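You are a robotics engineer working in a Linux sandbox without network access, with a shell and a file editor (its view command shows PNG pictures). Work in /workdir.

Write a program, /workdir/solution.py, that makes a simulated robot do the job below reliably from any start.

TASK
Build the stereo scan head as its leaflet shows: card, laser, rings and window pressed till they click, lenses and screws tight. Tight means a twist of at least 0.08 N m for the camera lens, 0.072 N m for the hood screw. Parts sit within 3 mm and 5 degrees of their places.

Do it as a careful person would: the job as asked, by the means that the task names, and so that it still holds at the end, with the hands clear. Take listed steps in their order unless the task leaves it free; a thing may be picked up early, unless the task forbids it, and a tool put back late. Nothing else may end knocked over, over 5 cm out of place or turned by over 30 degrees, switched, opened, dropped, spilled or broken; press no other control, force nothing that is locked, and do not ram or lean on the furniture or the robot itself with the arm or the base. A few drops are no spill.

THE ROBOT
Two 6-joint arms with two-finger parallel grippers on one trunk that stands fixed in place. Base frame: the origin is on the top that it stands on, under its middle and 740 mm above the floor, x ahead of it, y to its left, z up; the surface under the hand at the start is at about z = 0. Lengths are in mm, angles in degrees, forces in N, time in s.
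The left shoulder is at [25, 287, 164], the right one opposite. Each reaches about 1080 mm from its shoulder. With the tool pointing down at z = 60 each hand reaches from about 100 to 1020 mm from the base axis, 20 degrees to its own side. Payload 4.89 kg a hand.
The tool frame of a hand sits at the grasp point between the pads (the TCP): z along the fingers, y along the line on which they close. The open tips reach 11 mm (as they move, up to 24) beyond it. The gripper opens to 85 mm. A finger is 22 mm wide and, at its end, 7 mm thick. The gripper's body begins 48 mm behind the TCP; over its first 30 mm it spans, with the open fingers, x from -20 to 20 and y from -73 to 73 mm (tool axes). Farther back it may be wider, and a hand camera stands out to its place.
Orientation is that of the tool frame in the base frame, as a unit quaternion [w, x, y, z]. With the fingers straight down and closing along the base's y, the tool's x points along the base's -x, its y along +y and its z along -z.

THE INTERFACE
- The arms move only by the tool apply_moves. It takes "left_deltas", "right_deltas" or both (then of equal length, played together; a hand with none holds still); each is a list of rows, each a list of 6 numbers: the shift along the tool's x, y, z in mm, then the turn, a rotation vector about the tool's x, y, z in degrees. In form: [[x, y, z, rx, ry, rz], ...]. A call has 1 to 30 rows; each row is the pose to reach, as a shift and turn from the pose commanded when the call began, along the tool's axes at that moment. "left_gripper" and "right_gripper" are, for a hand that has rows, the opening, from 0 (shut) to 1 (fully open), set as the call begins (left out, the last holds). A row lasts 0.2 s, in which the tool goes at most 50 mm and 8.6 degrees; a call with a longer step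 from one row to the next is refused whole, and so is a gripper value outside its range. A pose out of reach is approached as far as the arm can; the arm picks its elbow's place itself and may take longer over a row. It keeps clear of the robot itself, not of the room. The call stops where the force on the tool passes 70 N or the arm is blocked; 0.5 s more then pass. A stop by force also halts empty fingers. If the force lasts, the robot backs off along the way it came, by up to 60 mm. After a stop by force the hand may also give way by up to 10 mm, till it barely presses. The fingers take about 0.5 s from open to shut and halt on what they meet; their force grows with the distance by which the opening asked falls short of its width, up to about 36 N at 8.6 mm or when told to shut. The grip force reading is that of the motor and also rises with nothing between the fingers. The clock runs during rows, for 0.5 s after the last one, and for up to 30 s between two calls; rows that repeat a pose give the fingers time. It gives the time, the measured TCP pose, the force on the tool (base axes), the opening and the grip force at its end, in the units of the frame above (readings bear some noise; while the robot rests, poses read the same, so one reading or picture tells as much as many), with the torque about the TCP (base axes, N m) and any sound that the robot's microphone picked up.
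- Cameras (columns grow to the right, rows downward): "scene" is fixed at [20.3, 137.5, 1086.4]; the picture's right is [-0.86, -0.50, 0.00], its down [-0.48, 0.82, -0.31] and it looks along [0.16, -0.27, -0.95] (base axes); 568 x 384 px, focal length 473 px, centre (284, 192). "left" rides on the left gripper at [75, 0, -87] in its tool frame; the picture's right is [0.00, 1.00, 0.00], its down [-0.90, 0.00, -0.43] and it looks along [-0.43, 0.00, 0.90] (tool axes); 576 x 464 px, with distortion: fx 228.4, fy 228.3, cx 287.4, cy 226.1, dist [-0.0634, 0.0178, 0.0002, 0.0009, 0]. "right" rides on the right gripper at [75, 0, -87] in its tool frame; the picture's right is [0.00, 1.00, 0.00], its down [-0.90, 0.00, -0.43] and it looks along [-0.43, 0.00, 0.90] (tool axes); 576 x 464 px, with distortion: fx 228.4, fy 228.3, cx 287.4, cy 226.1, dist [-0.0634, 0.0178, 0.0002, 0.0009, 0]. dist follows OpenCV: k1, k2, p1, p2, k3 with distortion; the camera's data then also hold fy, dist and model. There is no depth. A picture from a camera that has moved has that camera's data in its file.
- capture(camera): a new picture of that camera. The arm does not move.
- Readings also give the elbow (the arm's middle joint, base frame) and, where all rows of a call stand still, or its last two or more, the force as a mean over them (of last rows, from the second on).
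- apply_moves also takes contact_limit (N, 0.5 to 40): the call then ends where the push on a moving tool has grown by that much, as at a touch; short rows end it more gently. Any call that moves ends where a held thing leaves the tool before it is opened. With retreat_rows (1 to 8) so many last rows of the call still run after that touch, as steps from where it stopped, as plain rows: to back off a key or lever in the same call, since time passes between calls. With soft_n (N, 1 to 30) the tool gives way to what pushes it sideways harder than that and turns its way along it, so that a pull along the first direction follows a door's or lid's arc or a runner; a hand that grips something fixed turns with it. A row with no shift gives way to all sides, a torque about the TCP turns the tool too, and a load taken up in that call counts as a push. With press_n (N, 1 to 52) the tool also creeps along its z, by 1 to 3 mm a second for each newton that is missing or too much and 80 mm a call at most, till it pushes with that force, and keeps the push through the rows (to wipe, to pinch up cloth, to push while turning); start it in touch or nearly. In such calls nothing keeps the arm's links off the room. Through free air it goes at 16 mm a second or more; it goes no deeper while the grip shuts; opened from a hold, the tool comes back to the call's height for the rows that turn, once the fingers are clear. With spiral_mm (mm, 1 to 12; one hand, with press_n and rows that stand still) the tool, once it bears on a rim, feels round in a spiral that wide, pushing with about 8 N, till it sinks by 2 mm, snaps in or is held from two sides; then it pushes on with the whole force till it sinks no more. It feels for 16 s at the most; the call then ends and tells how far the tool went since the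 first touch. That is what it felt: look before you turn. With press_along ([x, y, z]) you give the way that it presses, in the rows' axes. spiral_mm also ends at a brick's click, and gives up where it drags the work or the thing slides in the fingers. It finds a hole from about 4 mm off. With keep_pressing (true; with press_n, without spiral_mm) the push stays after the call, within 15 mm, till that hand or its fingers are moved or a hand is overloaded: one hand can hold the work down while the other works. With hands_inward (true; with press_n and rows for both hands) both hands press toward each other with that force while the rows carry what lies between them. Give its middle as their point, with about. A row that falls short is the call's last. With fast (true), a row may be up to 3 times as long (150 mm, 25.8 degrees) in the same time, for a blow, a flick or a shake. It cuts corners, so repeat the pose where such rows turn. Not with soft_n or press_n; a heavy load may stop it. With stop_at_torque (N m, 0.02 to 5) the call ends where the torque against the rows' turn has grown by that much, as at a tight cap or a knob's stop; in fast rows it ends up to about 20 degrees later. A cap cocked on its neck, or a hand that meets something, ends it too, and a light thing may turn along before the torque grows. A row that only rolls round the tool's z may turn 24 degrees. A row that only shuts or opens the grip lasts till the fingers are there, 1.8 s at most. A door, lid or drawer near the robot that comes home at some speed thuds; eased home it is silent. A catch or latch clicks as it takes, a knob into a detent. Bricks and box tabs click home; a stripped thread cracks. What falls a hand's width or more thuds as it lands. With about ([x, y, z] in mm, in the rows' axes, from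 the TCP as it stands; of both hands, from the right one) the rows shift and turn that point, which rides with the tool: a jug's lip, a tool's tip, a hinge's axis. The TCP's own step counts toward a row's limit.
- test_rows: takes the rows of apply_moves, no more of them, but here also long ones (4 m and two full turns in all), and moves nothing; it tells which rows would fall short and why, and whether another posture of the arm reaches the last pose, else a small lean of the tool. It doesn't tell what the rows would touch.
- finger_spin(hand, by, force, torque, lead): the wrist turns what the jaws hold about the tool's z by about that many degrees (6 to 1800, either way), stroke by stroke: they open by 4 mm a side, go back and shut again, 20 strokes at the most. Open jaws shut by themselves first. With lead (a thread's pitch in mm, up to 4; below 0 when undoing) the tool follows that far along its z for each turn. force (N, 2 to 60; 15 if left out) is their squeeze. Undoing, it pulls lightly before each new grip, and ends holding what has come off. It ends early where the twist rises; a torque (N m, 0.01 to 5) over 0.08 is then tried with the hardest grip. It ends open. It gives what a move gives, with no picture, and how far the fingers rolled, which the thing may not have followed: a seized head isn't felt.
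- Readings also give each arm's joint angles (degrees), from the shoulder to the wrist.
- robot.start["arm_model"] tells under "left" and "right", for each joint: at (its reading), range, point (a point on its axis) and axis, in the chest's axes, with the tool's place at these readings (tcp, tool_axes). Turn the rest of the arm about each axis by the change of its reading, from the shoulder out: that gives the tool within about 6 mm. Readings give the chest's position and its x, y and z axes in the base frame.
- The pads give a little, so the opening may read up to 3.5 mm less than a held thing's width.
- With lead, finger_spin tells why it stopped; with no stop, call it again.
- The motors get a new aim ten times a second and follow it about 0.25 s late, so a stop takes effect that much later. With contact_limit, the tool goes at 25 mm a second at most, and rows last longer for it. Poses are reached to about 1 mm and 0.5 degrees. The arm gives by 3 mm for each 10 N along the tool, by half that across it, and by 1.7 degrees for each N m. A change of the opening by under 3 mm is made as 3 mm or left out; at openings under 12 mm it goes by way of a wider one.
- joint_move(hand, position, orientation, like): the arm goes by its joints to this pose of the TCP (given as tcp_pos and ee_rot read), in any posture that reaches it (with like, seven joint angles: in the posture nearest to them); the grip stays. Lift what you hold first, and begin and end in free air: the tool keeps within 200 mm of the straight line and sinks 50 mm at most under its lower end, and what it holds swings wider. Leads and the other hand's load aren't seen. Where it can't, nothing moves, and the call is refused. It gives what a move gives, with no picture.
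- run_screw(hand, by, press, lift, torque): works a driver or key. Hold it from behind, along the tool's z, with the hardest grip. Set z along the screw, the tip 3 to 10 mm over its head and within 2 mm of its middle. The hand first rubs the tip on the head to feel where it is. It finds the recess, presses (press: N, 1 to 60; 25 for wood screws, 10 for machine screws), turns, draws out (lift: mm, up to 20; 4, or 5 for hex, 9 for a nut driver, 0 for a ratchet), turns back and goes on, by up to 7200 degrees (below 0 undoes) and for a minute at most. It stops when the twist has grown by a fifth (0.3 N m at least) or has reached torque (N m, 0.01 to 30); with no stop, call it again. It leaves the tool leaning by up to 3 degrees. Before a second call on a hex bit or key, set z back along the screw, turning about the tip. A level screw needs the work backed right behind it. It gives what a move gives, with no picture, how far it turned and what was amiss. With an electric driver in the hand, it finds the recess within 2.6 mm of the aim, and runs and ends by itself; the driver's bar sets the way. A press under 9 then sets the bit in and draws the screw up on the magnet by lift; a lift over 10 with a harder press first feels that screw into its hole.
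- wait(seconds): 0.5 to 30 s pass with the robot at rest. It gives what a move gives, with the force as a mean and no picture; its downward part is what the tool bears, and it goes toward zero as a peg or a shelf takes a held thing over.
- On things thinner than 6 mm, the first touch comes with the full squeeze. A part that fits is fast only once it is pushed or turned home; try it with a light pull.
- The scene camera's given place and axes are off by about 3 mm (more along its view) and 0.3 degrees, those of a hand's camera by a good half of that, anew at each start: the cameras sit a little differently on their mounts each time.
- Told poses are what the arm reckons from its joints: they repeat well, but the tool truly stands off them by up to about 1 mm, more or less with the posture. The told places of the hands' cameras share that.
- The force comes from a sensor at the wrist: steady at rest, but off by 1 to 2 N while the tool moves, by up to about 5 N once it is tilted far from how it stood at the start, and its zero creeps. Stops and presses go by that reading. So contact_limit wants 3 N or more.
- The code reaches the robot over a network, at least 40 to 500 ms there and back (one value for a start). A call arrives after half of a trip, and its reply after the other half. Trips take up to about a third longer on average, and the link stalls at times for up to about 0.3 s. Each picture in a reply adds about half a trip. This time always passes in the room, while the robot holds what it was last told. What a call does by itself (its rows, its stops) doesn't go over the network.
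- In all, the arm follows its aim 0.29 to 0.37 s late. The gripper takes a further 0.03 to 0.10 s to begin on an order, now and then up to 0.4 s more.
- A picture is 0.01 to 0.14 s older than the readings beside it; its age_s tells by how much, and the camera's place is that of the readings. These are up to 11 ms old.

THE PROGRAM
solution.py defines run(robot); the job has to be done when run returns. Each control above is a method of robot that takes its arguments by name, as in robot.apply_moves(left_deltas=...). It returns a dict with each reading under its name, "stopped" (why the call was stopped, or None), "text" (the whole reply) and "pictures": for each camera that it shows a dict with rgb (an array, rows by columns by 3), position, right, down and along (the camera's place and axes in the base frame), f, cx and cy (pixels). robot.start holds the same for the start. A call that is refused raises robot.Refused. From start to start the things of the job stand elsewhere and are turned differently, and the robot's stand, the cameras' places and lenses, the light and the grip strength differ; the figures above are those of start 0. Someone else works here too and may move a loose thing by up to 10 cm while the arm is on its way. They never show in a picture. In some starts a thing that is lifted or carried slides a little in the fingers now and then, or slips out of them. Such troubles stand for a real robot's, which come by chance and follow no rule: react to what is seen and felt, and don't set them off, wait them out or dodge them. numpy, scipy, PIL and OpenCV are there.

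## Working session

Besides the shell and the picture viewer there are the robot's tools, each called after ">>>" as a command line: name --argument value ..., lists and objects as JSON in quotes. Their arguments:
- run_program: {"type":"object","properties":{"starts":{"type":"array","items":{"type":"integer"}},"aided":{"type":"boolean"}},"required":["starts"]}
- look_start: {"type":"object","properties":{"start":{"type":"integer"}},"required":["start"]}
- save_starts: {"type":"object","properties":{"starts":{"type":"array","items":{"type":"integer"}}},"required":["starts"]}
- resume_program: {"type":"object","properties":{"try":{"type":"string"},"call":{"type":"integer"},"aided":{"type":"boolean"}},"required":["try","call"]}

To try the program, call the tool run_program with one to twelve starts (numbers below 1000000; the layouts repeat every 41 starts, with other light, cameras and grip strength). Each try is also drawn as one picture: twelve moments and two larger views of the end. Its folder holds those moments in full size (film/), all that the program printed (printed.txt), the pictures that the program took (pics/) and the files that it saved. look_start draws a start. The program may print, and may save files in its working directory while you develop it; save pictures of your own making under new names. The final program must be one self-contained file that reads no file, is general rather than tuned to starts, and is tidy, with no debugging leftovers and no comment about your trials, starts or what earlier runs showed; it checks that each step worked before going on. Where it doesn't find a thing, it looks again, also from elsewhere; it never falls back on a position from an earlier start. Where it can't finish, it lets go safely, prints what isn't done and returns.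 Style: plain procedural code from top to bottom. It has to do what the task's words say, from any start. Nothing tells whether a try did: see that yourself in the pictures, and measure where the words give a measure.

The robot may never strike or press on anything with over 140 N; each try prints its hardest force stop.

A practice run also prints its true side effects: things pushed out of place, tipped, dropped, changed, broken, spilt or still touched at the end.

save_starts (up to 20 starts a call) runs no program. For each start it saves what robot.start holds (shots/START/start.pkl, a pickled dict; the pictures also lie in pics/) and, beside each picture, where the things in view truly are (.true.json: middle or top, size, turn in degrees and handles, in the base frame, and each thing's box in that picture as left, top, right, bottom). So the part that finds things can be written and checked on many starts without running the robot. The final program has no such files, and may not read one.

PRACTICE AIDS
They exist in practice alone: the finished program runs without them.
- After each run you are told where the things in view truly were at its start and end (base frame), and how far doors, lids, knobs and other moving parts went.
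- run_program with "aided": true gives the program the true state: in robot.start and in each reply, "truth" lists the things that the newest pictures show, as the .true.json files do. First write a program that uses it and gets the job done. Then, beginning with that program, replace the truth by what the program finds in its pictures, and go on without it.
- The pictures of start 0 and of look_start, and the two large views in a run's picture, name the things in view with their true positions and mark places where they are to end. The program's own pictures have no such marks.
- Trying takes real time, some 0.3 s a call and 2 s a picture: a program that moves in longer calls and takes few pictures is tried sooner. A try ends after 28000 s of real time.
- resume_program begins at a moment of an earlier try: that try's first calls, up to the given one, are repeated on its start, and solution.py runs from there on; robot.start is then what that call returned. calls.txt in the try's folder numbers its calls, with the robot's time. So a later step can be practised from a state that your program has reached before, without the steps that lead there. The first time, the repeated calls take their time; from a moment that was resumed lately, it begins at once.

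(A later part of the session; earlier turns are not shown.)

```bash
cd /workdir; cat src/c_vision.py src/f_clutter.py; cat dev/build
```

```text
# ---------------------------------------------------------------- pictures and model fitting

# How the layers of a picture (red, green, blue, coolness) change from the background to each colour.
DARKER, COOLER = (-0.33, -0.34, -0.33, 0), (0, 0, 0, 3.0)
TINTS = {"dark": DARKER, "shade": DARKER, "hole": DARKER, "metal": np.negative(DARKER), "open": np.negative(DARKER),
         "steel": COOLER, "light": COOLER, "slate": COOLER, "grey": (-1.3, -0.34, 0.65, 0),
         "red": (1.0, -1.0, 0.0, 0), "copper": (0.8, 0, -0.8, 0),
         "blue": (-1.0, 0.0, 1.0, 0), "green": (-0.6, 1.0, -0.4, 0), "yellow": (0.5, 0.5, -1.0, 0)}
FULL = {"uint8": np.float32(255), "int16": np.float32(4096)}    # pictures are kept as whole numbers; these stand for 1
LOWEST_ROW = 340                                                # below it a hand camera sees little but its gripper
mount = {name: np.eye(4) for name in (*HANDS, "scene")}         # where each camera truly is, from its told pose


def develop(picture, hand, tool, opening, zone):
    """A camera's picture, scaled so that the bright bench in the zone is neutral and about 1.

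    Its layers are red, green, blue and coolness: blueness whatever the brightness, which shows no shadows.
    """
    axes = np.array([picture["right"], picture["down"], picture["along"]], float).T
    shot = {"hand": hand, "tool": tool, "opening": opening, "layers": picture["rgb"].astype(np.uint8),
            "told": frame(picture["position"], Rotation.from_matrix(axes).as_matrix()),
            "focal": np.array([picture["f"], picture.get("fy", picture["f"])]),
            "centre": np.array([picture["cx"], picture["cy"]]), "dist": np.array(picture.get("dist", np.zeros(5)))}
    rgb = shot["layers"] / np.float32(255)
    ground = np.mgrid[zone[0] + 60:zone[1] - 100:10, zone[2] + 100:zone[3] - 60:10, 0:1].reshape(3, -1).T
    pixels = project(shot, ground[in_view(shot, ground)])
    tones = sample(shot["layers"], pixels[None])[0] if len(pixels) > 150 else rgb[:250:4, ::4].reshape(-1, 3)
    white = np.median(tones[tones.sum(1) >= np.percentile(tones.sum(1), 60)], axis=0)
    rgb = cv2.GaussianBlur(rgb / np.maximum(white, 0.13), (0, 0), 0.6)
    coolness = (rgb[..., 2] - rgb[..., :2].mean(2)) / (rgb.mean(2) + 0.1)
    shot["layers"] = np.int16(np.dstack([rgb, coolness]) * FULL["int16"])
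    return shot


def camera(shot):
    return shot["told"] @ mount[shot["hand"]]


def project(shot, points, eye=None):
    """Pixels of base-frame points; those behind the camera or far off its view land outside."""
    local = carry(inverse(camera(shot) if eye is None else eye), points)
    x, y = np.moveaxis(local[..., :2] / np.maximum(local[..., 2:], 1e-3), -1, 0)
    k1, k2, p1, p2, k3 = shot["dist"]
    square = np.minimum(x * x + y * y, 4.0)
    radial = 1 + square * (k1 + square * (k2 + square * k3))
    bent = np.stack([x * radial + 2 * p1 * x * y + p2 * (square + 2 * x * x),
                     y * radial + p1 * (square + 2 * y * y) + 2 * p2 * x * y], -1)
    return np.clip(bent * shot["focal"] + shot["centre"], -1e4, 1e4)


def sample(image, pixels):
    pixels = pixels.astype(np.float32)
    values = cv2.remap(image, pixels[..., 0], pixels[..., 1], cv2.INTER_LINEAR, borderMode=cv2.BORDER_REPLICATE)
    return values / FULL[image.dtype.name]


def in_view(shot, points, screens=(), border=4):
    """Which points are in the picture and not behind the gripper, its load or one of the screens."""
    pixels = project(shot, points)
    height, width = shot["layers"].shape[:2]
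    seen = (pixels > border).all(1) & (pixels < (width - border, height - border)).all(1)
    eye = camera(shot)[:3, 3]
    for pose, solids in [(shot["tool"], gripper_solids(shot["opening"])), *shot.get("load", ()), *screens]:
        back = inverse(pose)
        local_eye, local = carry(back, eye), carry(back, points)
        for solid in solids:
            enter, leave = ray_span(solid, local_eye, local, -1.2)
            seen &= ~((enter < leave) & (leave > 0) & (enter < 1.0))
    return seen


def visible_edges(model, pose, shot, screens=(), spacing=2.0):
    """The model's edge points that this picture should show: points, tangents, normals, colours."""
    eye = carry(inverse(pose), camera(shot)[:3, 3])
    found = []
    for kind, solids in ((outline, model["solids"]), (rim, model.get("marks", ()))):
        for solid in solids:
            if not solid["edged"]:
                continue
            points, tangents, normals = kind(solid, eye, spacing)
            keep = np.ones(len(points), bool)
            for other in model["solids"]:
                if other is not solid and len(points):
                    enter, leave = ray_span(other, eye, points, 0.15 if kind is rim else -0.1)
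                    alike = kind is outline and other["colour"] == solid["colour"]
                    keep &= ~((enter < leave) & ((enter < 1) | alike))
            colours = np.tile(TINTS[solid["colour"]], (len(points), 1))
            found.append(np.c_[points, tangents, normals, colours][keep])
    edges = np.vstack(found)
    return edges[in_view(shot, carry(pose, edges[:, :3]), screens)] if len(edges) else edges


def match_edges(shot, pose, edges, reach):
    """For each edge point, the nearby step in its colour: pixel, direction across, strength."""
    at = project(shot, carry(pose, edges[:, :3]))
    along = unit(project(shot, carry(pose, edges[:, :3] + 0.1 * edges[:, 3:6])) - at)
    across = np.c_[-along[:, 1], along[:, 0]]
    outward = project(shot, carry(pose, edges[:, :3] + 0.1 * edges[:, 6:9])) - at
    across *= np.where((across * outward).sum(1) < 0, -1, 1)[:, None]
    steps = np.arange(-reach - 1.5, reach + 1.51, 0.5)
    line = at[:, None] + steps[:, None] * across[:, None]
    colour = sum(sample(shot["layers"], line + side * along[:, None]) for side in (-1, 0, 1)) / 3
    level = (colour * edges[:, None, 9:]).sum(2)
    drop, steps = level[:, :-4] - level[:, 4:], steps[2:-2]
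    peak = (drop[:, 1:-1] >= drop[:, :-2]) & (drop[:, 1:-1] >= drop[:, 2:])
    merit = np.where(peak, drop[:, 1:-1], 0) * np.exp(-0.5 * (steps[1:-1] / reach) ** 2)
    best, rows = merit.argmax(1) + 1, np.arange(len(at))
    before, top, after = drop[rows, best - 1], drop[rows, best], drop[rows, best + 1]
    offset = steps[best] + 0.25 * np.clip((after - before) / np.maximum(2 * top - before - after, 1e-6), -1, 1)
    return at + offset[:, None] * across, across, np.where(merit.max(1) > 0, top, 0), offset


def fit(model, pose, shots, slack, pivot=None, reaches=(6, 4, 2.5, 2), screens=(), calibrate=False):
    """Move pose till the model's edges lie on those in the pictures.

    slack: how far it may be off, in the axes of pivot (three shifts, three turns). With
    calibrate the camera's place on its mount is refined too. Returns the pose, the share
    of edge points that were found in place, and how many were in view.
    """
    pivot = shift(*pose[:3, 3]) if pivot is None else pivot
    local, hand = inverse(pivot) @ pose, shots[0]["hand"]
    slack = np.r_[slack, 0.4, [2.0, 2.0, 2.0, 0.25, 0.25, 0.25] if calibrate else np.zeros(6)]
    free = np.flatnonzero(slack)
    change = np.r_[np.zeros(7), untwist(mount[hand])]
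    share = count = 0
    for reach in reaches:
        pose = pivot @ twist(change[:6]) @ local
        matches = []
        for shot in shots:
            edges = visible_edges(model, pose, shot, screens)
            if len(edges):
                matches.append((shot, edges[:, :3], *match_edges(shot, pose, edges, reach)))
        count = sum(len(match[1]) for match in matches)
        if count < 8:
            return pose, 0.0, count
        strength = np.concatenate([match[4] for match in matches])
        trust = np.clip(strength / 0.12 - 0.15, 0, 1)

        def misfit(values):
            moved, parts = pivot @ twist(values[:6]) @ local, []
            for shot, points, pixels, across, _, _ in matches:
                eye = shot["told"] @ twist(values[7:]) if calibrate else None
                parts.append(((project(shot, carry(moved, points), eye) - pixels) * across).sum(1))
            return np.concatenate(parts) + values[6]

        error = misfit(change)
        slopes = np.array([misfit(change + 0.01 * np.eye(13)[i]) - error for i in free]).T / 0.01
        step = np.zeros(len(free))
        for scale in (reach / 2, reach / 3, reach / 5, reach / 5):
            weight = trust / (1 + ((error + slopes @ step) / scale) ** 2) ** 2
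            normal = slopes.T @ (slopes * weight[:, None]) + np.diag(slack[free] ** -2.0)
            step = -np.linalg.solve(normal, slopes.T @ (weight * error) + change[free] / slack[free] ** 2)
        change[free] += step
        share = float(np.mean(trust * (np.abs(error + slopes @ step) < 1.0)))
        if calibrate:
            mount[hand] = twist(change[7:])
    return pivot @ twist(change[:6]) @ local, share, count


def rays(shot, pixels):
    """Directions (camera axes, z = 1) of these pixels."""
    (fx, fy), (cx, cy) = shot["focal"], shot["centre"]
    matrix = np.array([[fx, 0, cx], [0, fy, cy], [0, 0, 1]])
    flat = cv2.undistortPoints(np.float32(pixels).reshape(-1, 1, 2), matrix, shot["dist"])[:, 0]
    return np.c_[flat, np.ones(len(flat))]


def unhidden(shot):
    """The picture's pixels that neither the hand, its load nor the arms cover (1, else 0)."""
    if "unhidden" not in shot:
        height, width = LOWEST_ROW, shot["layers"].shape[1]
        pixels = np.mgrid[1.5:height:4, 1.5:width:4][::-1].reshape(2, -1).T
        eye, ways = camera(shot)[:3, 3], unit(rays(shot, pixels)) @ camera(shot)[:3, :3].T
        seen = in_view(shot, eye + 400 * ways, border=0)
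        for centres, radii in shot["arms"]:
            links, radii = centres[0][radii > 45] - eye, radii[radii > 45] - 4
            seen &= (np.maximum(ways @ links.T, 0) ** 2 < (links ** 2).sum(1) - radii ** 2).all(1)
        seen = cv2.resize(cv2.erode(np.float32(seen.reshape(height // 4, -1)), np.ones((3, 3))), (width, height))
        shot["unhidden"] = cv2.copyMakeBorder(np.uint8(255 * seen[2:-2, 2:-2]), 2, 2, 2, 2, cv2.BORDER_CONSTANT)
    return shot["unhidden"]


# ---------------------------------------------------------------- everything else on the bench

CELL, CORNER, CELLS = 6.0, np.array([-150.0, -960.0, 0.0]), (180, 320, 70)


def depth_points(first, second):
    """Points on textured surfaces above the bench, from two pictures taken side by side."""
    baseline = camera(second)[:3, 3] - camera(first)[:3, 3]
    if baseline @ camera(first)[:3, 0] < 0:
        return depth_points(second, first)
    right = unit(baseline)
    down = unit(np.cross(camera(first)[:3, 2], right))
    rows, columns = np.mgrid[-235:125, -390:310]
    ways = np.stack([columns / 228, rows / 228, np.ones(rows.shape)], -1) @ [right, down, np.cross(right, down)]
    views, usable = [], []
    for shot in (first, second):
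        pixels = project(shot, camera(shot)[:3, 3] + 100 * ways)
        views.append(np.uint8(np.clip(200 * sample(shot["layers"], pixels)[..., :3], 0, 255)))
        usable.append(cv2.erode(sample(unhidden(shot), pixels), np.ones((7, 7))) > 0.5)
    matcher = cv2.StereoSGBM_create(0, 80, 5, 500, 2400, 1, 31, 12, 60, 1)
    disparity = matcher.compute(*views) / 16
    partner = np.take_along_axis(usable[1], np.clip(columns + 390 - disparity.astype(int), 0, 699), 1)
    texture = np.abs(cv2.Sobel(views[0], cv2.CV_32F, 1, 0)).max(2) > 40
    good = usable[0] & partner & texture & (disparity > 14)
    points = camera(first)[:3, 3] + ways[good] * (228 * np.linalg.norm(baseline) / disparity[good, None])
    points, eye = points[points[:, 2] > 13], camera(first)[:3, 3]
    for centres, radii in first["arms"]:
        for centre, radius in zip(centres[0], radii):
            points = points[np.linalg.norm(points - centre, axis=1) > radius + 25]
            if radius > 45:     # the smooth links give false depths
                points = points[np.linalg.norm(np.cross(unit(points - eye), centre - eye), axis=1) > radius]
    swept = np.hypot(points[:, 0] - SHOULDER[0], np.abs(points[:, 1]) + SHOULDER[1]) < 245
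    return points[~swept | (points[:, 2] < 78)]


def map_clutter():
    """Turn the points that belong to no known thing into a field of distances."""
    points = bench["points"]
    points = bench["points"] = points[distance_from(screens_of(standing()) + [(np.eye(4), TRUNK)], points) > 14]
    cells = np.floor((points - CORNER) / CELL).astype(int)
    counts = np.zeros(CELLS, np.float32)
    np.add.at(counts, tuple(cells[((cells >= 0) & (cells < CELLS)).all(1)].T), 1)
    firm = (counts > 0) & (ndimage.uniform_filter(counts, 3) > 0.9)
    patches = ndimage.label(firm.any(2), np.ones((3, 3)))[0]
    area, tall = (np.bincount(patches.ravel(), firm[..., low:].any(2).ravel()) for low in (0, 8))
    firm &= ((area > 30) | (tall > 2))[patches][..., None]      # small low patches are mismatched shadows
    squares = np.stack([cv2.distanceTransform(np.uint8(~firm[..., level:].any(2)), cv2.DIST_L2, 0).clip(0, 40) ** 2
                        for level in range(CELLS[2])])
    for level in range(CELLS[2] - 1, 0, -1):
        squares[level] = (squares[:level + 1] + np.arange(level, -1, -1, np.float32)[:, None, None] ** 2).min(0)
    bench["clutter"] = np.moveaxis(CELL * (np.sqrt(squares) - 0.5), 0, 2)


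def clutter_distance(points):
    cells = np.moveaxis((points - CORNER) / CELL - 0.5, -1, 0)
    return ndimage.map_coordinates(bench["clutter"], cells, order=1, mode="constant", cval=200)
#!/usr/bin/env python3
"""build the self-contained file from src/ -> path given (default /workdir/final.py)"""
import glob,re,sys
head=open('/workdir/dev/header.txt').read()
text=''.join(open(f).read() for f in sorted(glob.glob('/workdir/src/*.py')) if 'a0_' not in f)
text=''.join(l for l in text.splitlines(True) if not re.match(r'\s*note\(',l))
out=sys.argv[1] if len(sys.argv)>1 else '/workdir/final.py'
open(out,'w').write(head+text); compile(head+text,out,'exec')
print(out,len((head+text).splitlines()),'lines; long:',sum(len(l)>130 for l in text.splitlines()))
```

```bash
cd /workdir; grep -l -i "crack" runs/04*/log.txt runs/039*/log.txt; cat runs/04[56]*/log.txt | grep -o "heard[^|]*" | sed 's/[0-9.]\+/N/g' | sort | uniq -c | sort -rn | head; dev/mk 2800; rm -rf /tmp/src_047; cp -r src /tmp/src_047; export OMP_NUM_THREADS=1 OPENBLAS_NUM_THREADS=1; sed -i 's/04\[35\]_/04[356]_/' dev/fuzz.py; (nohup python3 dev/fuzz.py 200 300 > /tmp/fz0.txt 2>&1 &); (nohup python3 dev/fuzz.py 300 400 > /tmp/fz1.txt 2>&1 &)
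```

```text
    116 heard: snap 
      2 heard: thud 
ok
```

>>> run_program --starts '[82,83,87,93,94,95,96,97,139,99,100,142]'

```text
start 82: the program ran to its end; ended at 1750 s after 726 calls; force stops 0; side effects: none; picture: runs/047_start82/film.png
truly, at the start (base frame, mm): scan head chassis middle [253.0, -59.0, 23.0], turned -92.0 degrees; copper heat sink middle [153.0, -127.0, 17.0], turned 129.0 degrees; camera module middle [16.0, 81.0, 18.0], turned 173.0 degrees; camera module middle [361.0, 216.0, 18.0], turned 138.0 degrees; scan head hood middle [353.0, -50.0, 25.0], turned -90.0 degrees; circuit card middle [379.0, -276.0, 22.0], turned -68.0 degrees; laser module middle [428.0, -173.0, 10.0], turned 91.0 degrees; camera lens middle [139.0, 86.0, 13.0], turned 40.0 degrees; camera lens middle [103.0, -49.0, 13.0], turned -162.0 degrees; lamp ring middle [302.0, 146.0, 6.0], turned -112.0 degrees; lamp ring middle [544.0, 219.0, 6.0], turned -63.0 degrees; laser window middle [156.0, -209.0, 8.0], turned -72.0 degrees; target tower middle [335.0, 272.0, 52.0], turned -90.0 degrees; target tower middle [335.0, 328.0, 52.0], turned -90.0 degrees; scan head leaflet middle [589.0, -84.0, 133.0], turned -93.0 degrees; thumb screw middle [273.0, 272.0, 39.0], turned -90.0 degrees
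truly, at the end (base frame, mm): scan head chassis middle [239.0, -56.0, 23.0], turned -106.0 degrees; camera module middle [258.0, 9.0, 24.0], turned 165.0 degrees; scan head hood middle [239.0, -56.0, 31.0], turned -106.0 degrees; camera lens middle [221.0, -122.0, 58.0], turned 161.0 degrees; camera lens middle [258.0, 9.0, 58.0], turned -16.0 degrees; hood screw middle [268.0, 44.0, 40.0], turned -17.0 degrees; lamp ring middle [258.0, 9.0, 55.0], turned -37.0 degrees; lamp ring middle [220.0, -122.0, 55.0], turned -19.0 degrees; laser window middle [230.0, -75.0, 57.0], turned 153.0 degrees; set-up leaflet middle [591.0, 520.0, 133.0], turned -90.0 degrees; target tower middle [335.0, 328.0, 52.0], turned -90.0 degrees
chassis: done
card: done
sink: done
laser: done
module: done
module: done
hood: done
screw: done
screw: done
lens: done
lens: done
ring: done
ring: done
window: done
The scan head is built.

start 83: the program ran to its end; ended at 1727 s after 747 calls; force stops 0; side effects: none; picture: runs/047_start83/film.png
truly, at the start (base frame, mm): scan head chassis middle [188.0, -75.0, 23.0], turned 174.0 degrees; copper heat sink middle [241.0, 10.0, 17.0], turned -95.0 degrees; camera module middle [105.0, 110.0, 18.0], turned 29.0 degrees; camera module middle [87.0, 192.0, 18.0], turned 111.0 degrees; scan head hood middle [360.0, -63.0, 25.0], turned -92.0 degrees; circuit card middle [362.0, -271.0, 22.0], turned -59.0 degrees; laser module middle [509.0, -312.0, 10.0], turned 177.0 degrees; camera lens middle [237.0, 102.0, 13.0], turned 133.0 degrees; camera lens middle [149.0, 38.0, 13.0], turned 108.0 degrees; hood screw middle [425.0, -171.0, 3.0], turned -144.0 degrees; lamp ring middle [417.0, 130.0, 6.0], turned 180.0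 degrees; lamp ring middle [339.0, 198.0, 6.0], turned 19.0 degrees; laser window middle [188.0, -210.0, 8.0], turned -94.0 degrees; scan head leaflet middle [592.0, -56.0, 133.0], turned -91.0 degrees; set-up leaflet middle [591.0, 520.0, 133.0], turned -90.0 degrees; target tower middle [335.0, 272.0, 52.0], turned -90.0 degrees
truly, at the end (base frame, mm): scan head chassis middle [184.0, -84.0, 23.0], turned -170.0 degrees; camera module middle [251.0, -71.0, 24.0], turned 12.0 degrees; scan head hood middle [184.0, -84.0, 31.0], turned -170.0 degrees; camera lens middle [117.0, -96.0, 58.0], turned -76.0 degrees; camera lens middle [251.0, -71.0, 58.0], turned 87.0 degrees; lamp ring middle [117.0, -96.0, 55.0], turned -35.0 degrees; hood screw middle [286.0, -65.0, 40.0], turned 148.0 degrees; lamp ring middle [251.0, -72.0, 55.0], turned -105.0 degrees; laser window middle [164.0, -83.0, 57.0], turned 75.0 degrees; set-up leaflet middle [591.0, 520.0, 133.0], turned -90.0 degrees; target tower middle [335.0, 328.0, 52.0], turned -90.0 degrees
chassis: done
card: done
sink: done
the right hand missed the laser; trying again
laser: done
module: done
module: done
hood: done
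screw: done
screw: done
lens: done
lens: done
ring: done
ring: done
window: done
The scan head is built.

start 87: the program ran to its end; ended at 1982 s after 849 calls; force stops 0; side effects: none; picture: runs/047_start87/film.png
truly, at the start (base frame, mm): scan head chassis middle [258.0, -50.0, 23.0], turned -90.0 degrees; camera module middle [183.0, -63.0, 18.0], turned -57.0 degrees; camera module middle [407.0, 70.0, 18.0], turned -104.0 degrees; scan head hood middle [35.0, -198.0, 25.0], turned 76.0 degrees; circuit card middle [385.0, -276.0, 22.0], turned -94.0 degrees; laser module middle [216.0, -296.0, 10.0], turned 163.0 degrees; camera lens middle [133.0, 42.0, 13.0], turned 68.0 degrees; camera lens middle [222.0, 204.0, 13.0], turned 155.0 degrees; hood screw middle [452.0, -195.0, 3.0], turned 145.0 degrees; lamp ring middle [316.0, 138.0, 6.0], turned -110.0 degrees; hood screw middle [361.0, 20.0, 3.0], turned 12.0 degrees; lamp ring middle [341.0, -78.0, 6.0], turned 87.0 degrees; laser window middle [313.0, -403.0, 8.0], turned -64.0 degrees; scan head leaflet middle [580.0, 43.0, 133.0], turned -89.0 degrees; card and screw holder middle [362.0, -274.0, 8.0], turned -94.0 degrees; cross screwdriver middle [423.0, -68.0, 15.0], turned -91.0 degrees
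truly, at the end (base frame, mm): scan head chassis middle [257.0, -46.0, 23.0], turned -94.0 degrees; camera module middle [262.0, 22.0, 24.0], turned 87.0 degrees; scan head hood middle [258.0, -47.0, 31.0], turned -94.0 degrees; camera lens middle [253.0, -114.0, 58.0], turned -19.0 degrees; camera lens middle [262.0, 22.0, 58.0], turned -19.0 degrees; lamp ring middle [262.0, 21.0, 55.0], turned 70.0 degrees; hood screw middle [264.0, 57.0, 40.0], turned -125.0 degrees; lamp ring middle [253.0, -114.0, 55.0], turned -7.0 degrees; laser window middle [252.0, -66.0, 57.0], turned 148.0 degrees; set-up leaflet middle [592.0, 520.0, 133.0], turned -90.0 degrees; target tower middle [335.0, 328.0, 52.0], turned -90.0 degrees
chassis: done
card: done
sink: done
laser: done
module: done
module: done
the hood slipped out of the left hand; trying again
hood: done
the left hand missed the screw; trying again
screw: done
the fingers have slid off the screw; trying again
screw: done
lens: done
lens: done
ring: done
ring: done
window: done
The scan head is built.

start 93: the program ran to its end; ended at 1788 s after 759 calls; force stops 0; side effects: none; picture: runs/047_start93/film.png
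truly, at the start (base frame, mm): scan head chassis middle [178.0, -189.0, 23.0], turned 123.0 degrees; copper heat sink middle [286.0, -421.0, 17.0], turned 16.0 degrees; camera module middle [89.0, 100.0, 18.0], turned -1.0 degrees; camera module middle [341.0, -17.0, 18.0], turned 162.0 degrees; scan head hood middle [408.0, -81.0, 25.0], turned -91.0 degrees; circuit card middle [415.0, -374.0, 22.0], turned -101.0 degrees; laser module middle [240.0, -349.0, 10.0], turned 163.0 degrees; camera lens middle [496.0, 60.0, 13.0], turned 97.0 degrees; camera lens middle [317.0, -164.0, 13.0], turned 1.0 degrees; hood screw middle [383.0, -255.0, 3.0], turned 55.0 degrees; lamp ring middle [401.0, 129.0, 6.0], turned -53.0 degrees; lamp ring middle [542.0, 175.0, 6.0], turned 29.0 degrees; laser window middle [490.0, -365.0, 8.0], turned 63.0 degrees; scan head leaflet middle [647.0, -112.0, 133.0], turned -89.0 degrees; target tower middle [385.0, 222.0, 52.0], turned -90.0 degrees; roller middle [383.0, -615.0, 27.0], turned 0.0 degrees
truly, at the end (base frame, mm): scan head chassis middle [183.0, -191.0, 23.0], turned 117.0 degrees; camera module middle [213.0, -252.0, 24.0], turned 27.0 degrees; scan head hood middle [182.0, -191.0, 31.0], turned 116.0 degrees; camera lens middle [152.0, -130.0, 58.0], turned -139.0 degrees; camera lens middle [213.0, -252.0, 58.0], turned 15.0 degrees; hood screw middle [136.0, -98.0, 40.0], turned 87.0 degrees; lamp ring middle [213.0, -252.0, 55.0], turned 35.0 degrees; hood screw middle [229.0, -284.0, 40.0], turned 27.0 degrees; lamp ring middle [152.0, -130.0, 55.0], turned 174.0 degrees; laser window middle [177.0, -172.0, 57.0], turned -150.0 degrees; set-up leaflet middle [642.0, 470.0, 133.0], turned -90.0 degrees
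chassis: done
card: done
sink: done
laser: done
module: done
module: done
hood: done
screw: done
there is no room to take the screw; trying again
screw: done
lens: done
lens: done
ring: done
ring: done
window: done
The scan head is built.

start 94: the program ran to its end; ended at 1993 s after 841 calls; force stops 0; side effects: none; picture: runs/047_start94/film.png
truly, at the start (base frame, mm): scan head chassis middle [248.0, -47.0, 23.0], turned -93.0 degrees; camera module middle [152.0, -77.0, 18.0], turned -108.0 degrees; camera module middle [148.0, 108.0, 18.0], turned 76.0 degrees; scan head hood middle [357.0, -84.0, 25.0], turned -87.0 degrees; circuit card middle [424.0, -288.0, 22.0], turned -62.0 degrees; laser module middle [39.0, -195.0, 10.0], turned -38.0 degrees; camera lens middle [257.0, 156.0, 13.0], turned 56.0 degrees; camera lens middle [384.0, 136.0, 13.0], turned 92.0 degrees; lamp ring middle [104.0, 194.0, 6.0], turned -119.0 degrees; lamp ring middle [109.0, 31.0, 6.0], turned -63.0 degrees; laser window middle [148.0, -135.0, 8.0], turned -3.0 degrees; scan head leaflet middle [591.0, 1.0, 133.0], turned -89.0 degrees; card and screw holder middle [405.0, -299.0, 8.0], turned -62.0 degrees; cross screwdriver middle [444.0, -10.0, 15.0], turned -92.0 degrees; target tower middle [335.0, 272.0, 52.0], turned -90.0 degrees; target tower middle [335.0, 328.0, 52.0], turned -90.0 degrees
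truly, at the end (base frame, mm): scan head chassis middle [249.0, -45.0, 23.0], turned -100.0 degrees; camera module middle [260.0, 22.0, 24.0], turned 81.0 degrees; scan head hood middle [249.0, -45.0, 31.0], turned -100.0 degrees; camera lens middle [260.0, 22.0, 58.0], turned 156.0 degrees; camera lens middle [237.0, -112.0, 58.0], turned 8.0 degrees; hood screw middle [266.0, 57.0, 40.0], turned -15.0 degrees; lamp ring middle [237.0, -112.0, 55.0], turned 21.0 degrees; lamp ring middle [260.0, 22.0, 55.0], turned -25.0 degrees; laser window middle [241.0, -64.0, 57.0], turned -119.0 degrees; set-up leaflet middle [592.0, 520.0, 133.0], turned -90.0 degrees; target tower middle [335.0, 328.0, 52.0], turned -90.0 degrees
chassis: done
card: done
the sink slipped out of the left hand; trying again
the sink slipped out of the left hand; trying again
sink: done
laser: done
module: done
module: done
hood: done
the screw slipped out of the right hand; trying again
screw: done
the screw slipped out of the left hand; trying again
screw: done
lens: done
lens: done
ring: done
ring: done
window: done
The scan head is built.

start 95: the program ran to its end; ended at 1727 s after 744 calls; force stops 0; side effects: none; picture: runs/047_start95/film.png
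truly, at the start (base frame, mm): scan head chassis middle [218.0, -374.0, 23.0], turned 92.0 degrees; copper heat sink middle [195.0, -94.0, 17.0], turned 47.0 degrees; camera module middle [215.0, 139.0, 18.0], turned 0.0 degrees; camera module middle [130.0, -106.0, 18.0], turned 30.0 degrees; scan head hood middle [355.0, -71.0, 25.0], turned -75.0 degrees; circuit card middle [385.0, -301.0, 22.0], turned -91.0 degrees; laser module middle [453.0, -364.0, 10.0], turned 147.0 degrees; camera lens middle [92.0, 5.0, 13.0], turned 130.0 degrees; camera lens middle [270.0, 137.0, 13.0], turned 178.0 degrees; hood screw middle [234.0, -80.0, 3.0], turned 156.0 degrees; lamp ring middle [444.0, 118.0, 6.0], turned -74.0 degrees; hood screw middle [250.0, -147.0, 3.0], turned -126.0 degrees; lamp ring middle [584.0, 78.0, 6.0], turned 80.0 degrees; laser window middle [117.0, -202.0, 8.0], turned -153.0 degrees; cross screwdriver middle [477.0, -72.0, 15.0], turned -85.0 degrees; scan head leaflet middle [632.0, -223.0, 133.0], turned -92.0 degrees
truly, at the end (base frame, mm): camera module middle [208.0, -8.0, 24.0], turned -153.0 degrees; scan head hood middle [179.0, 54.0, 31.0], turned 115.0 degrees; camera lens middle [208.0, -8.0, 58.0], turned 49.0 degrees; camera lens middle [150.0, 115.0, 58.0], turned 9.0 degrees; hood screw middle [224.0, -40.0, 40.0], turned -124.0 degrees; lamp ring middle [150.0, 115.0, 55.0], turned 41.0 degrees; lamp ring middle [208.0, -8.0, 55.0], turned -49.0 degrees; laser window middle [174.0, 73.0, 57.0], turned -53.0 degrees; set-up leaflet middle [642.0, 470.0, 133.0], turned -90.0 degrees
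chassis: done
card: done
sink: done
laser: done
module: done
module: done
hood: done
screw: done
screw: done
lens: done
lens: done
ring: done
ring: done
window: done
The scan head is built.

start 96: the program ran to its end; ended at 1610 s after 717 calls; force stops 0; side effects: none; picture: runs/047_start96/film.png
truly, at the start (base frame, mm): scan head chassis middle [423.0, -443.0, 23.0], turned -2.0 degrees; copper heat sink middle [177.0, -175.0, 17.0], turned -166.0 degrees; camera module middle [274.0, 101.0, 18.0], turned -103.0 degrees; camera module middle [295.0, -85.0, 18.0], turned -153.0 degrees; scan head hood middle [383.0, -94.0, 25.0], turned 86.0 degrees; circuit card middle [386.0, -321.0, 22.0], turned -95.0 degrees; laser module middle [314.0, 28.0, 10.0], turned 78.0 degrees; camera lens middle [89.0, 93.0, 13.0], turned -31.0 degrees; camera lens middle [83.0, -44.0, 13.0], turned -18.0 degrees; hood screw middle [489.0, -291.0, 3.0], turned -143.0 degrees; lamp ring middle [160.0, -40.0, 6.0], turned -146.0 degrees; lamp ring middle [475.0, 194.0, 6.0], turned -37.0 degrees; laser window middle [225.0, -116.0, 8.0], turned -179.0 degrees; roller middle [383.0, -615.0, 27.0], turned 0.0 degrees; scan head leaflet middle [635.0, -133.0, 133.0], turned -88.0 degrees; roller middle [323.0, -615.0, 27.0], turned 0.0 degrees
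truly, at the end (base frame, mm): scan head chassis middle [424.0, -445.0, 23.0], turned -23.0 degrees; camera module middle [486.0, -472.0, 24.0], turned 158.0 degrees; scan head hood middle [424.0, -445.0, 31.0], turned -23.0 degrees; laser module middle [441.0, -457.0, 27.0], turned 6.0 degrees; camera lens middle [486.0, -472.0, 58.0], turned 68.0 degrees; camera lens middle [361.0, -419.0, 58.0], turned -90.0 degrees; lamp ring middle [361.0, -418.0, 55.0], turned -19.0 degrees; hood screw middle [328.0, -405.0, 40.0], turned 157.0 degrees; lamp ring middle [486.0, -472.0, 55.0], turned -74.0 degrees; laser window middle [440.0, -456.0, 57.0], turned 143.0 degrees; set-up leaflet middle [642.0, 470.0, 133.0], turned -90.0 degrees
chassis: done
card: done
the sink slipped out of the right hand; trying again
sink: done
laser: done
module: done
module: done
hood: done
screw: done
screw: done
lens: done
lens: done
ring: done
ring: done
window: done
The scan head is built.

start 97: the program ran to its end; ended at 2131 s after 950 calls; force stops 0; side effects: none; picture: runs/047_start97/film.png
truly, at the start (base frame, mm): scan head chassis middle [263.0, -43.0, 23.0], turned -89.0 degrees; copper heat sink middle [193.0, -151.0, 17.0], turned -46.0 degrees; camera module middle [188.0, -86.0, 18.0], turned -29.0 degrees; camera module middle [143.0, 199.0, 18.0], turned -140.0 degrees; scan head hood middle [358.0, 5.0, 25.0], turned 94.0 degrees; circuit card middle [387.0, -250.0, 22.0], turned -99.0 degrees; laser module middle [125.0, -290.0, 10.0], turned 29.0 degrees; camera lens middle [145.0, 85.0, 13.0], turned 80.0 degrees; camera lens middle [112.0, -38.0, 13.0], turned -20.0 degrees; lamp ring middle [464.0, 241.0, 6.0], turned 39.0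 degrees; hood screw middle [273.0, -235.0, 3.0], turned -94.0 degrees; lamp ring middle [328.0, 203.0, 6.0], turned -159.0 degrees; laser window middle [500.0, -320.0, 8.0], turned 153.0 degrees; scan head leaflet middle [591.0, -42.0, 133.0], turned -89.0 degrees; card and screw holder middle [365.0, -246.0, 8.0], turned -99.0 degrees; cross screwdriver middle [443.0, -57.0, 15.0], turned -85.0 degrees
truly, at the end (base frame, mm): scan head chassis middle [266.0, -50.0, 23.0], turned -108.0 degrees; camera module middle [287.0, 14.0, 24.0], turned -16.0 degrees; scan head hood middle [266.0, -51.0, 31.0], turned -108.0 degrees; laser module middle [257.0, -68.0, 27.0], turned 59.0 degrees; camera lens middle [246.0, -115.0, 58.0], turned 0.0 degrees; camera lens middle [287.0, 14.0, 58.0], turned 150.0 degrees; lamp ring middle [246.0, -115.0, 55.0], turned -66.0 degrees; hood screw middle [235.0, -150.0, 40.0], turned -170.0 degrees; lamp ring middle [287.0, 14.0, 55.0], turned 151.0 degrees; laser window middle [257.0, -68.0, 57.0], turned 47.0 degrees; set-up leaflet middle [592.0, 520.0, 133.0], turned -90.0 degrees
chassis: done
card: done
sink: done
laser: done
module: done
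module: done
hood: done
screw: done
the screw slipped out of the right hand; trying again
screw: done
lens: done
lens: done
ring: done
ring: done
window: done
The scan head is built.

start 139: the program ran to its end; ended at 1612 s after 743 calls; force stops 0; side effects: none; picture: runs/047_start139/film.png
truly, at the start (base frame, mm): scan head chassis middle [102.0, -151.0, 23.0], turned -173.0 degrees; copper heat sink middle [468.0, -340.0, 17.0], turned -53.0 degrees; camera module middle [156.0, -28.0, 18.0], turned -75.0 degrees; camera module middle [408.0, 243.0, 18.0], turned -7.0 degrees; scan head hood middle [314.0, -65.0, 25.0], turned 87.0 degrees; circuit card middle [385.0, -278.0, 22.0], turned -74.0 degrees; laser module middle [253.0, -280.0, 10.0], turned 172.0 degrees; camera lens middle [116.0, 227.0, 13.0], turned -44.0 degrees; camera lens middle [214.0, 87.0, 13.0], turned -57.0 degrees; hood screw middle [383.0, -81.0, 3.0], turned 45.0 degrees; lamp ring middle [276.0, 174.0, 6.0], turned 179.0 degrees; hood screw middle [362.0, -389.0, 3.0], turned -139.0 degrees; lamp ring middle [358.0, 154.0, 6.0], turned -73.0 degrees; laser window middle [214.0, -336.0, 8.0], turned 41.0 degrees; scan head leaflet middle [588.0, -20.0, 133.0], turned -88.0 degrees; card and screw holder middle [364.0, -285.0, 8.0], turned -74.0 degrees
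truly, at the end (base frame, mm): scan head chassis middle [94.0, -144.0, 23.0], turned 174.0 degrees; scan head hood middle [93.0, -145.0, 31.0], turned 174.0 degrees; camera lens middle [161.0, -151.0, 58.0], turned -107.0 degrees; camera lens middle [26.0, -137.0, 58.0], turned -78.0 degrees; hood screw middle [197.0, -155.0, 40.0], turned -49.0 degrees; lamp ring middle [161.0, -152.0, 55.0], turned 158.0 degrees; lamp ring middle [26.0, -137.0, 55.0], turned 100.0 degrees; laser window middle [74.0, -138.0, 57.0], turned 173.0 degrees; set-up leaflet middle [592.0, 520.0, 133.0], turned -90.0 degrees; target tower middle [335.0, 328.0, 52.0], turned -90.0 degrees
chassis: done
card: done
sink: done
laser: done
module: done
module: done
hood: done
the fingers have slid off the screw; trying again
screw: done
screw: done
lens: done
lens: done
ring: done
ring: done
window: done
The scan head is built.

start 99: the program ran to its end; ended at 1936 s after 761 calls; force stops 0; side effects: none; picture: runs/047_start99/film.png
truly, at the start (base frame, mm): scan head chassis middle [300.0, -153.0, 23.0], turned -91.0 degrees; copper heat sink middle [474.0, -371.0, 17.0], turned -131.0 degrees; camera module middle [354.0, 43.0, 18.0], turned -41.0 degrees; camera module middle [144.0, -119.0, 18.0], turned -59.0 degrees; scan head hood middle [410.0, -162.0, 25.0], turned -90.0 degrees; circuit card middle [351.0, -376.0, 22.0], turned -59.0 degrees; laser module middle [198.0, 32.0, 10.0], turned -84.0 degrees; camera lens middle [453.0, 21.0, 13.0], turned 12.0 degrees; camera lens middle [226.0, -64.0, 13.0], turned -25.0 degrees; lamp ring middle [285.0, 77.0, 6.0], turned 76.0 degrees; hood screw middle [472.0, -438.0, 3.0], turned -80.0 degrees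; lamp ring middle [512.0, 116.0, 6.0], turned -147.0 degrees; laser window middle [204.0, -337.0, 8.0], turned 129.0 degrees; card and screw holder middle [332.0, -387.0, 8.0], turned -59.0 degrees; scan head leaflet middle [642.0, -150.0, 133.0], turned -90.0 degrees; target tower middle [385.0, 172.0, 52.0], turned -90.0 degrees
truly, at the end (base frame, mm): scan head chassis middle [308.0, -154.0, 23.0], turned -109.0 degrees; camera module middle [286.0, -218.0, 24.0], turned -108.0 degrees; camera module middle [330.0, -89.0, 24.0], turned 72.0 degrees; scan head hood middle [308.0, -154.0, 31.0], turned -109.0 degrees; laser module middle [298.0, -171.0, 27.0], turned -34.0 degrees; camera lens middle [330.0, -89.0, 58.0], turned 148.0 degrees; camera lens middle [286.0, -218.0, 58.0], turned 165.0 degrees; hood screw middle [342.0, -55.0, 40.0], turned 7.0 degrees; lamp ring middle [331.0, -90.0, 55.0], turned -78.0 degrees; hood screw middle [275.0, -252.0, 40.0], turned -128.0 degrees; lamp ring middle [286.0, -218.0, 55.0], turned 107.0 degrees; laser window middle [298.0, -172.0, 57.0], turned -178.0 degrees; set-up leaflet middle [642.0, 420.0, 133.0], turned -90.0 degrees
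chassis: done
card: done
the sink slipped out of the left hand; trying again
sink: done
laser: done
module: done
module: done
hood: done
the fingers have slid off the screw; trying again
screw: done
screw: done
lens: done
lens: done
ring: done
ring: done
window: done
The scan head is built.

start 100: the program ran to its end; ended at 1639 s after 697 calls; force stops 0; side effects: none; picture: runs/047_start100/film.png
truly, at the start (base frame, mm): scan head chassis middle [308.0, -100.0, 23.0], turned -90.0 degrees; copper heat sink middle [164.0, -119.0, 17.0], turned 43.0 degrees; camera module middle [154.0, -8.0, 18.0], turned -171.0 degrees; camera module middle [392.0, 161.0, 18.0], turned 60.0 degrees; scan head hood middle [394.0, -73.0, 25.0], turned -95.0 degrees; circuit card middle [489.0, -332.0, 22.0], turned -80.0 degrees; camera lens middle [468.0, 209.0, 13.0], turned 147.0 degrees; camera lens middle [241.0, -76.0, 13.0], turned -151.0 degrees; hood screw middle [320.0, -292.0, 3.0], turned 19.0 degrees; lamp ring middle [317.0, 134.0, 6.0], turned 168.0 degrees; hood screw middle [220.0, -295.0, 3.0], turned 137.0 degrees; lamp ring middle [157.0, 101.0, 6.0], turned -54.0 degrees; laser window middle [92.0, -105.0, 8.0], turned 114.0 degrees; scan head leaflet middle [644.0, -62.0, 133.0], turned -89.0 degrees; cross screwdriver middle [505.0, -104.0, 15.0], turned -86.0 degrees; target tower middle [385.0, 222.0, 52.0], turned -90.0 degrees
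truly, at the end (base frame, mm): scan head chassis middle [309.0, -100.0, 23.0], turned -93.0 degrees; camera module middle [306.0, -168.0, 24.0], turned -92.0 degrees; camera module middle [312.0, -32.0, 24.0], turned 88.0 degrees; scan head hood middle [309.0, -100.0, 31.0], turned -93.0 degrees; laser module middle [304.0, -120.0, 27.0], turned -93.0 degrees; camera lens middle [312.0, -32.0, 58.0], turned -18.0 degrees; camera lens middle [306.0, -168.0, 58.0], turned 11.0 degrees; hood screw middle [304.0, -204.0, 40.0], turned -108.0 degrees; lamp ring middle [306.0, -168.0, 56.0], turned 42.0 degrees; lamp ring middle [313.0, -32.0, 55.0], turned 34.0 degrees; laser window middle [304.0, -120.0, 57.0], turned -87.0 degrees; set-up leaflet middle [642.0, 470.0, 133.0], turned -90.0 degrees
chassis: done
card: done
sink: done
laser: done
module: done
module: done
hood: done
screw: done
screw: done
lens: done
lens: done
ring: done
ring: done
window: done
The scan head is built.

start 142: the program ran to its end; ended at 1882 s after 743 calls; force stops 0; side effects: none; picture: runs/047_start142/film.png
truly, at the start (base frame, mm): scan head chassis middle [189.0, -148.0, 23.0], turned -80.0 degrees; copper heat sink middle [452.0, -425.0, 17.0], turned 43.0 degrees; camera module middle [262.0, 62.0, 18.0], turned -68.0 degrees; camera module middle [141.0, 104.0, 18.0], turned -99.0 degrees; scan head hood middle [403.0, -100.0, 25.0], turned -90.0 degrees; circuit card middle [460.0, -297.0, 22.0], turned -81.0 degrees; laser module middle [325.0, -284.0, 10.0], turned 171.0 degrees; camera lens middle [410.0, 148.0, 13.0], turned -139.0 degrees; camera lens middle [299.0, -20.0, 13.0], turned -11.0 degrees; hood screw middle [275.0, -114.0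, 3.0], turned -131.0 degrees; lamp ring middle [380.0, 74.0, 6.0], turned 57.0 degrees; lamp ring middle [515.0, 174.0, 6.0], turned 6.0 degrees; laser window middle [281.0, -351.0, 8.0], turned 174.0 degrees; scan head leaflet middle [648.0, -108.0, 133.0], turned -91.0 degrees; card and screw holder middle [438.0, -301.0, 8.0], turned -81.0 degrees; target tower middle [385.0, 222.0, 52.0], turned -90.0 degrees
truly, at the end (base frame, mm): scan head chassis middle [191.0, -148.0, 23.0], turned -85.0 degrees; camera module middle [184.0, -80.0, 24.0], turned -84.0 degrees; scan head hood middle [191.0, -147.0, 31.0], turned -85.0 degrees; camera lens middle [197.0, -215.0, 58.0], turned 22.0 degrees; camera lens middle [184.0, -80.0, 58.0], turned -156.0 degrees; lamp ring middle [185.0, -80.0, 55.0], turned -145.0 degrees; hood screw middle [181.0, -44.0, 40.0], turned -5.0 degrees; lamp ring middle [197.0, -215.0, 55.0], turned -78.0 degrees; laser window middle [189.0, -167.0, 58.0], turned 31.0 degrees; set-up leaflet middle [642.0, 470.0, 133.0], turned -90.0 degrees
chassis: done
card: done
sink: done
laser: done
module: done
module: done
hood: done
the fingers have slid off the screw; trying again
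screw: done
screw: done
lens: done
lens: done
ring: done
ring: done
window: done
The scan head is built.
```

```bash
cd /workdir; dev/rep 047; cat /tmp/fz0.txt /tmp/fz1.txt | wc -l; cat /tmp/fz0.txt /tmp/fz1.txt | grep -v "ok .*troubles 0"
```

```text
start82 cha174 car55 sin40 las86 mod45 mod83 hoo43 scr340p8l3 scr316p2 len174 len221l3 rin49 rin47 win72  1961.67
start83 cha207 car51 sin51p2 las136! mod67 mod61 hoo49 scr292p2 scr269 len188 len177 rin44 rin55 win79  1972.54
start87 cha150 car53 sin86p7 las186R2l3 mod46 mod44p2 hoo183!l7 scr318p2! scr380! len219 len174 rin45 rin37 win59  2253.55
start93 cha162 car71 sin86 las78 mod47p2 mod49 hoo47 scr274 scr404p3!l6 len174 len195 rin65 rin52 win79  2113.65
start94 cha157 car47 sin208!2l14 las81 mod45 mod52p2 hoo60l3 scr373!l7 scr399p2!l7 len225 len169 rin58 rin41 win77  2271.19
start95 cha198 car57p2 sin50p3 las95p4 mod52 mod42 hoo54p2 scr257 scr333p2 len173 len262 rin40 rin42 win68  1990.54
start96 cha136 car43 sin126!l7 las69 mod38 mod44 hoo41 scr288p7 scr282p7 len169 len209 rin48 rin52 win64  1885.86
start97 cha151 car48 sin80p4 las97 mod50 mod38 hoo42 scr292p2 scr807p5l22! len209 len176 rin44 rin46 win48  2583.88
start99 cha183 car75 sin143p2!l7 las119l3 mod61 mod48 hoo50 scr373! scr317p2 len194 len198 rin55 rin48 win66  2122.99
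start100 cha161 car48 sin66p4 las88 mod45 mod42 hoo50 scr301p2 scr273p2 len222 len173 rin43 rin62 win60  1935.75
start139 cha139 car61p3 sin41 las84 mod34 mod47 hoo56 scr299p2! scr261p4 len176 len178 rin70p2 rin47 win116  2059.77
start142 cha170 car60 sin54 las102p3 mod53 mod53 hoo59 scr398p18! scr360l6 len226 len173 rin65 rin45 win60  2060.08
158
204 046_start39 FAILED lens takes 9 rough 0 troubles 0 cpu 157
217 046_start39 FAILED lens takes 11 rough 1 troubles 0 cpu 16
242 046_start39 FAILED lens takes 9 rough 0 troubles 0 cpu 19
259 043_start41 FAILED screw takes 9 rough 0 troubles 27 cpu 67
277 043_start23 FAILED screw takes 10 rough 0 troubles 27 cpu 121
331 043_start23 FAILED screw takes 9 rough 0 troubles 27 cpu 109
359 045_start32 ok takes 17 rough 1 troubles 2 cpu 67
361 046_start39 FAILED lens takes 9 rough 0 troubles 0 cpu 7
367 046_start39 FAILED lens takes 9 rough 0 troubles 0 cpu 7
```

```bash
cd /workdir; ls; ls runs | tail -20; ps aux | grep -c fuzz; wc -l src/*.py; cat dev/build; cat dev/header.txt
```

```text
dev
final.py
pics
runs
shots
solution.py
src
start0
v
046_start84
046_start85
046_start86
046_start88
046_start89
046_start90
046_start91
046_start92
047_start100
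047_start139
047_start142
047_start82
047_start83
047_start87
047_start93
047_start94
047_start95
047_start96
047_start97
047_start99
3
     1 src/a0_note.py
   164 src/a_geometry.py
   177 src/b_parts.py
   182 src/c_vision.py
   365 src/d_motion.py
   370 src/e_finding.py
    58 src/f_clutter.py
   327 src/g_survey.py
   238 src/h_grips.py
   207 src/i_handling.py
   234 src/j_fitting.py
   141 src/k_job.py
  2464 total
#!/usr/bin/env python3
"""build the self-contained file from src/ -> path given (default /workdir/final.py)"""
import glob,re,sys
head=open('/workdir/dev/header.txt').read()
text=''.join(open(f).read() for f in sorted(glob.glob('/workdir/src/*.py')) if 'a0_' not in f)
text=''.join(l for l in text.splitlines(True) if not re.match(r'\s*note\(',l))
out=sys.argv[1] if len(sys.argv)>1 else '/workdir/final.py'
open(out,'w').write(head+text); compile(head+text,out,'exec')
print(out,len((head+text).splitlines()),'lines; long:',sum(len(l)>130 for l in text.splitlines()))
"""Builds the stereo scan head as its leaflet shows.

The hand cameras look the bench over, and each part is found by its colours and edges. Then, step by step,
a part is picked up (passed from hand to hand if it lies on its side), felt into its seat, pressed till it
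clicks or screwed tight with the fingers, and checked by touch.
"""
```

```bash
cd /workdir; grep -h FAILED /tmp/fz0.txt /tmp/fz1.txt | head -40; wc -l /tmp/fz0.txt /tmp/fz1.txt; cat dev/fuzz.py
```

```text
204 046_start39 FAILED lens takes 9 rough 0 troubles 0 cpu 157
217 046_start39 FAILED lens takes 11 rough 1 troubles 0 cpu 16
242 046_start39 FAILED lens takes 9 rough 0 troubles 0 cpu 19
259 043_start41 FAILED screw takes 9 rough 0 troubles 27 cpu 67
277 043_start23 FAILED screw takes 10 rough 0 troubles 27 cpu 121
331 043_start23 FAILED screw takes 9 rough 0 troubles 27 cpu 109
361 046_start39 FAILED lens takes 9 rough 0 troubles 0 cpu 7
367 046_start39 FAILED lens takes 9 rough 0 troubles 0 cpu 7
  82 /tmp/fz0.txt
  79 /tmp/fz1.txt
 161 total
"""python3 dev/fuzz.py seed0 seed1 [v]: dry runs with the loose things moved about"""
exec(open('/workdir/dev/dry0.py').read())
import io,contextlib
RUNS=[os.path.basename(r) for r in sorted(glob.glob('/workdir/runs/04[356]_*')) if os.path.exists(r+'/state_0.pkl') and '043_start25' not in r]
def scramble(seed):
    rng=np.random.default_rng(seed); run=RUNS[rng.integers(len(RUNS))]
    bench.update(tape=190,depth=640,zone=(-60,660,-560,360)); state(run,'0')
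    for t in things:
        if t['state']!='loose' or 'holder' in t or t['kind']=='holder' or rng.uniform()<0.4: continue
        for _ in range(60):
            m=carry(t['pose'],middle_of(MODELS[t['kind']]))*(1,1,0); a=rng.uniform(0,2*np.pi); r=rng.uniform(20,100)
            yaw=rng.uniform(-180,180) if t['kind'] not in('hood','driver') else rng.uniform(-20,20)
            pose=shift(*m+r*np.array([np.cos(a),np.sin(a),0]))@turn(z=yaw)@shift(*-m)@t['pose']
            b=balls_of(MODELS[t['kind']]); p=carry(pose,b[:,:3])
            free=np.minimum.reduce([clutter_distance(p),distance_from(screens_of(standing(t)),p),distance_from(ROBOT,p)-25])-b[:,3]
            if free.min()>8 and p[:,0].min()>0 and p[:,0].max()<570 and bench['tape']-620<p[:,1].min() and p[:,1].max()<bench['tape']+20: t['pose']=pose; break
    return run
if __name__=='__main__' and sys.argv[0].endswith('fuzz.py'):
  for seed in range(int(sys.argv[1]),int(sys.argv[2])):
    run=scramble(seed); t=time.time(); buf=io.StringIO(); res='ok'
    with contextlib.redirect_stdout(buf):
        for th in things: print(th['kind'],th['state'],th['pose'][:3,3].round(),th['pose'][:3,2].round(2))
        for kind,seat in STEPS:
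            print('==',kind,[can_fit(h,kind,seat) for h in HANDS],flush=True)
            if not do_step(R,kind,seat): res='FAILED '+kind; break
    o=buf.getvalue(); open(f'/tmp/fuzz_{seed}.txt','w').write(o)
    print(seed,run,res,'takes',o.count(' take '),'rough',o.count('rough'),'troubles',o.count('trying again'),'cpu',round(time.time()-t),flush=True)
```

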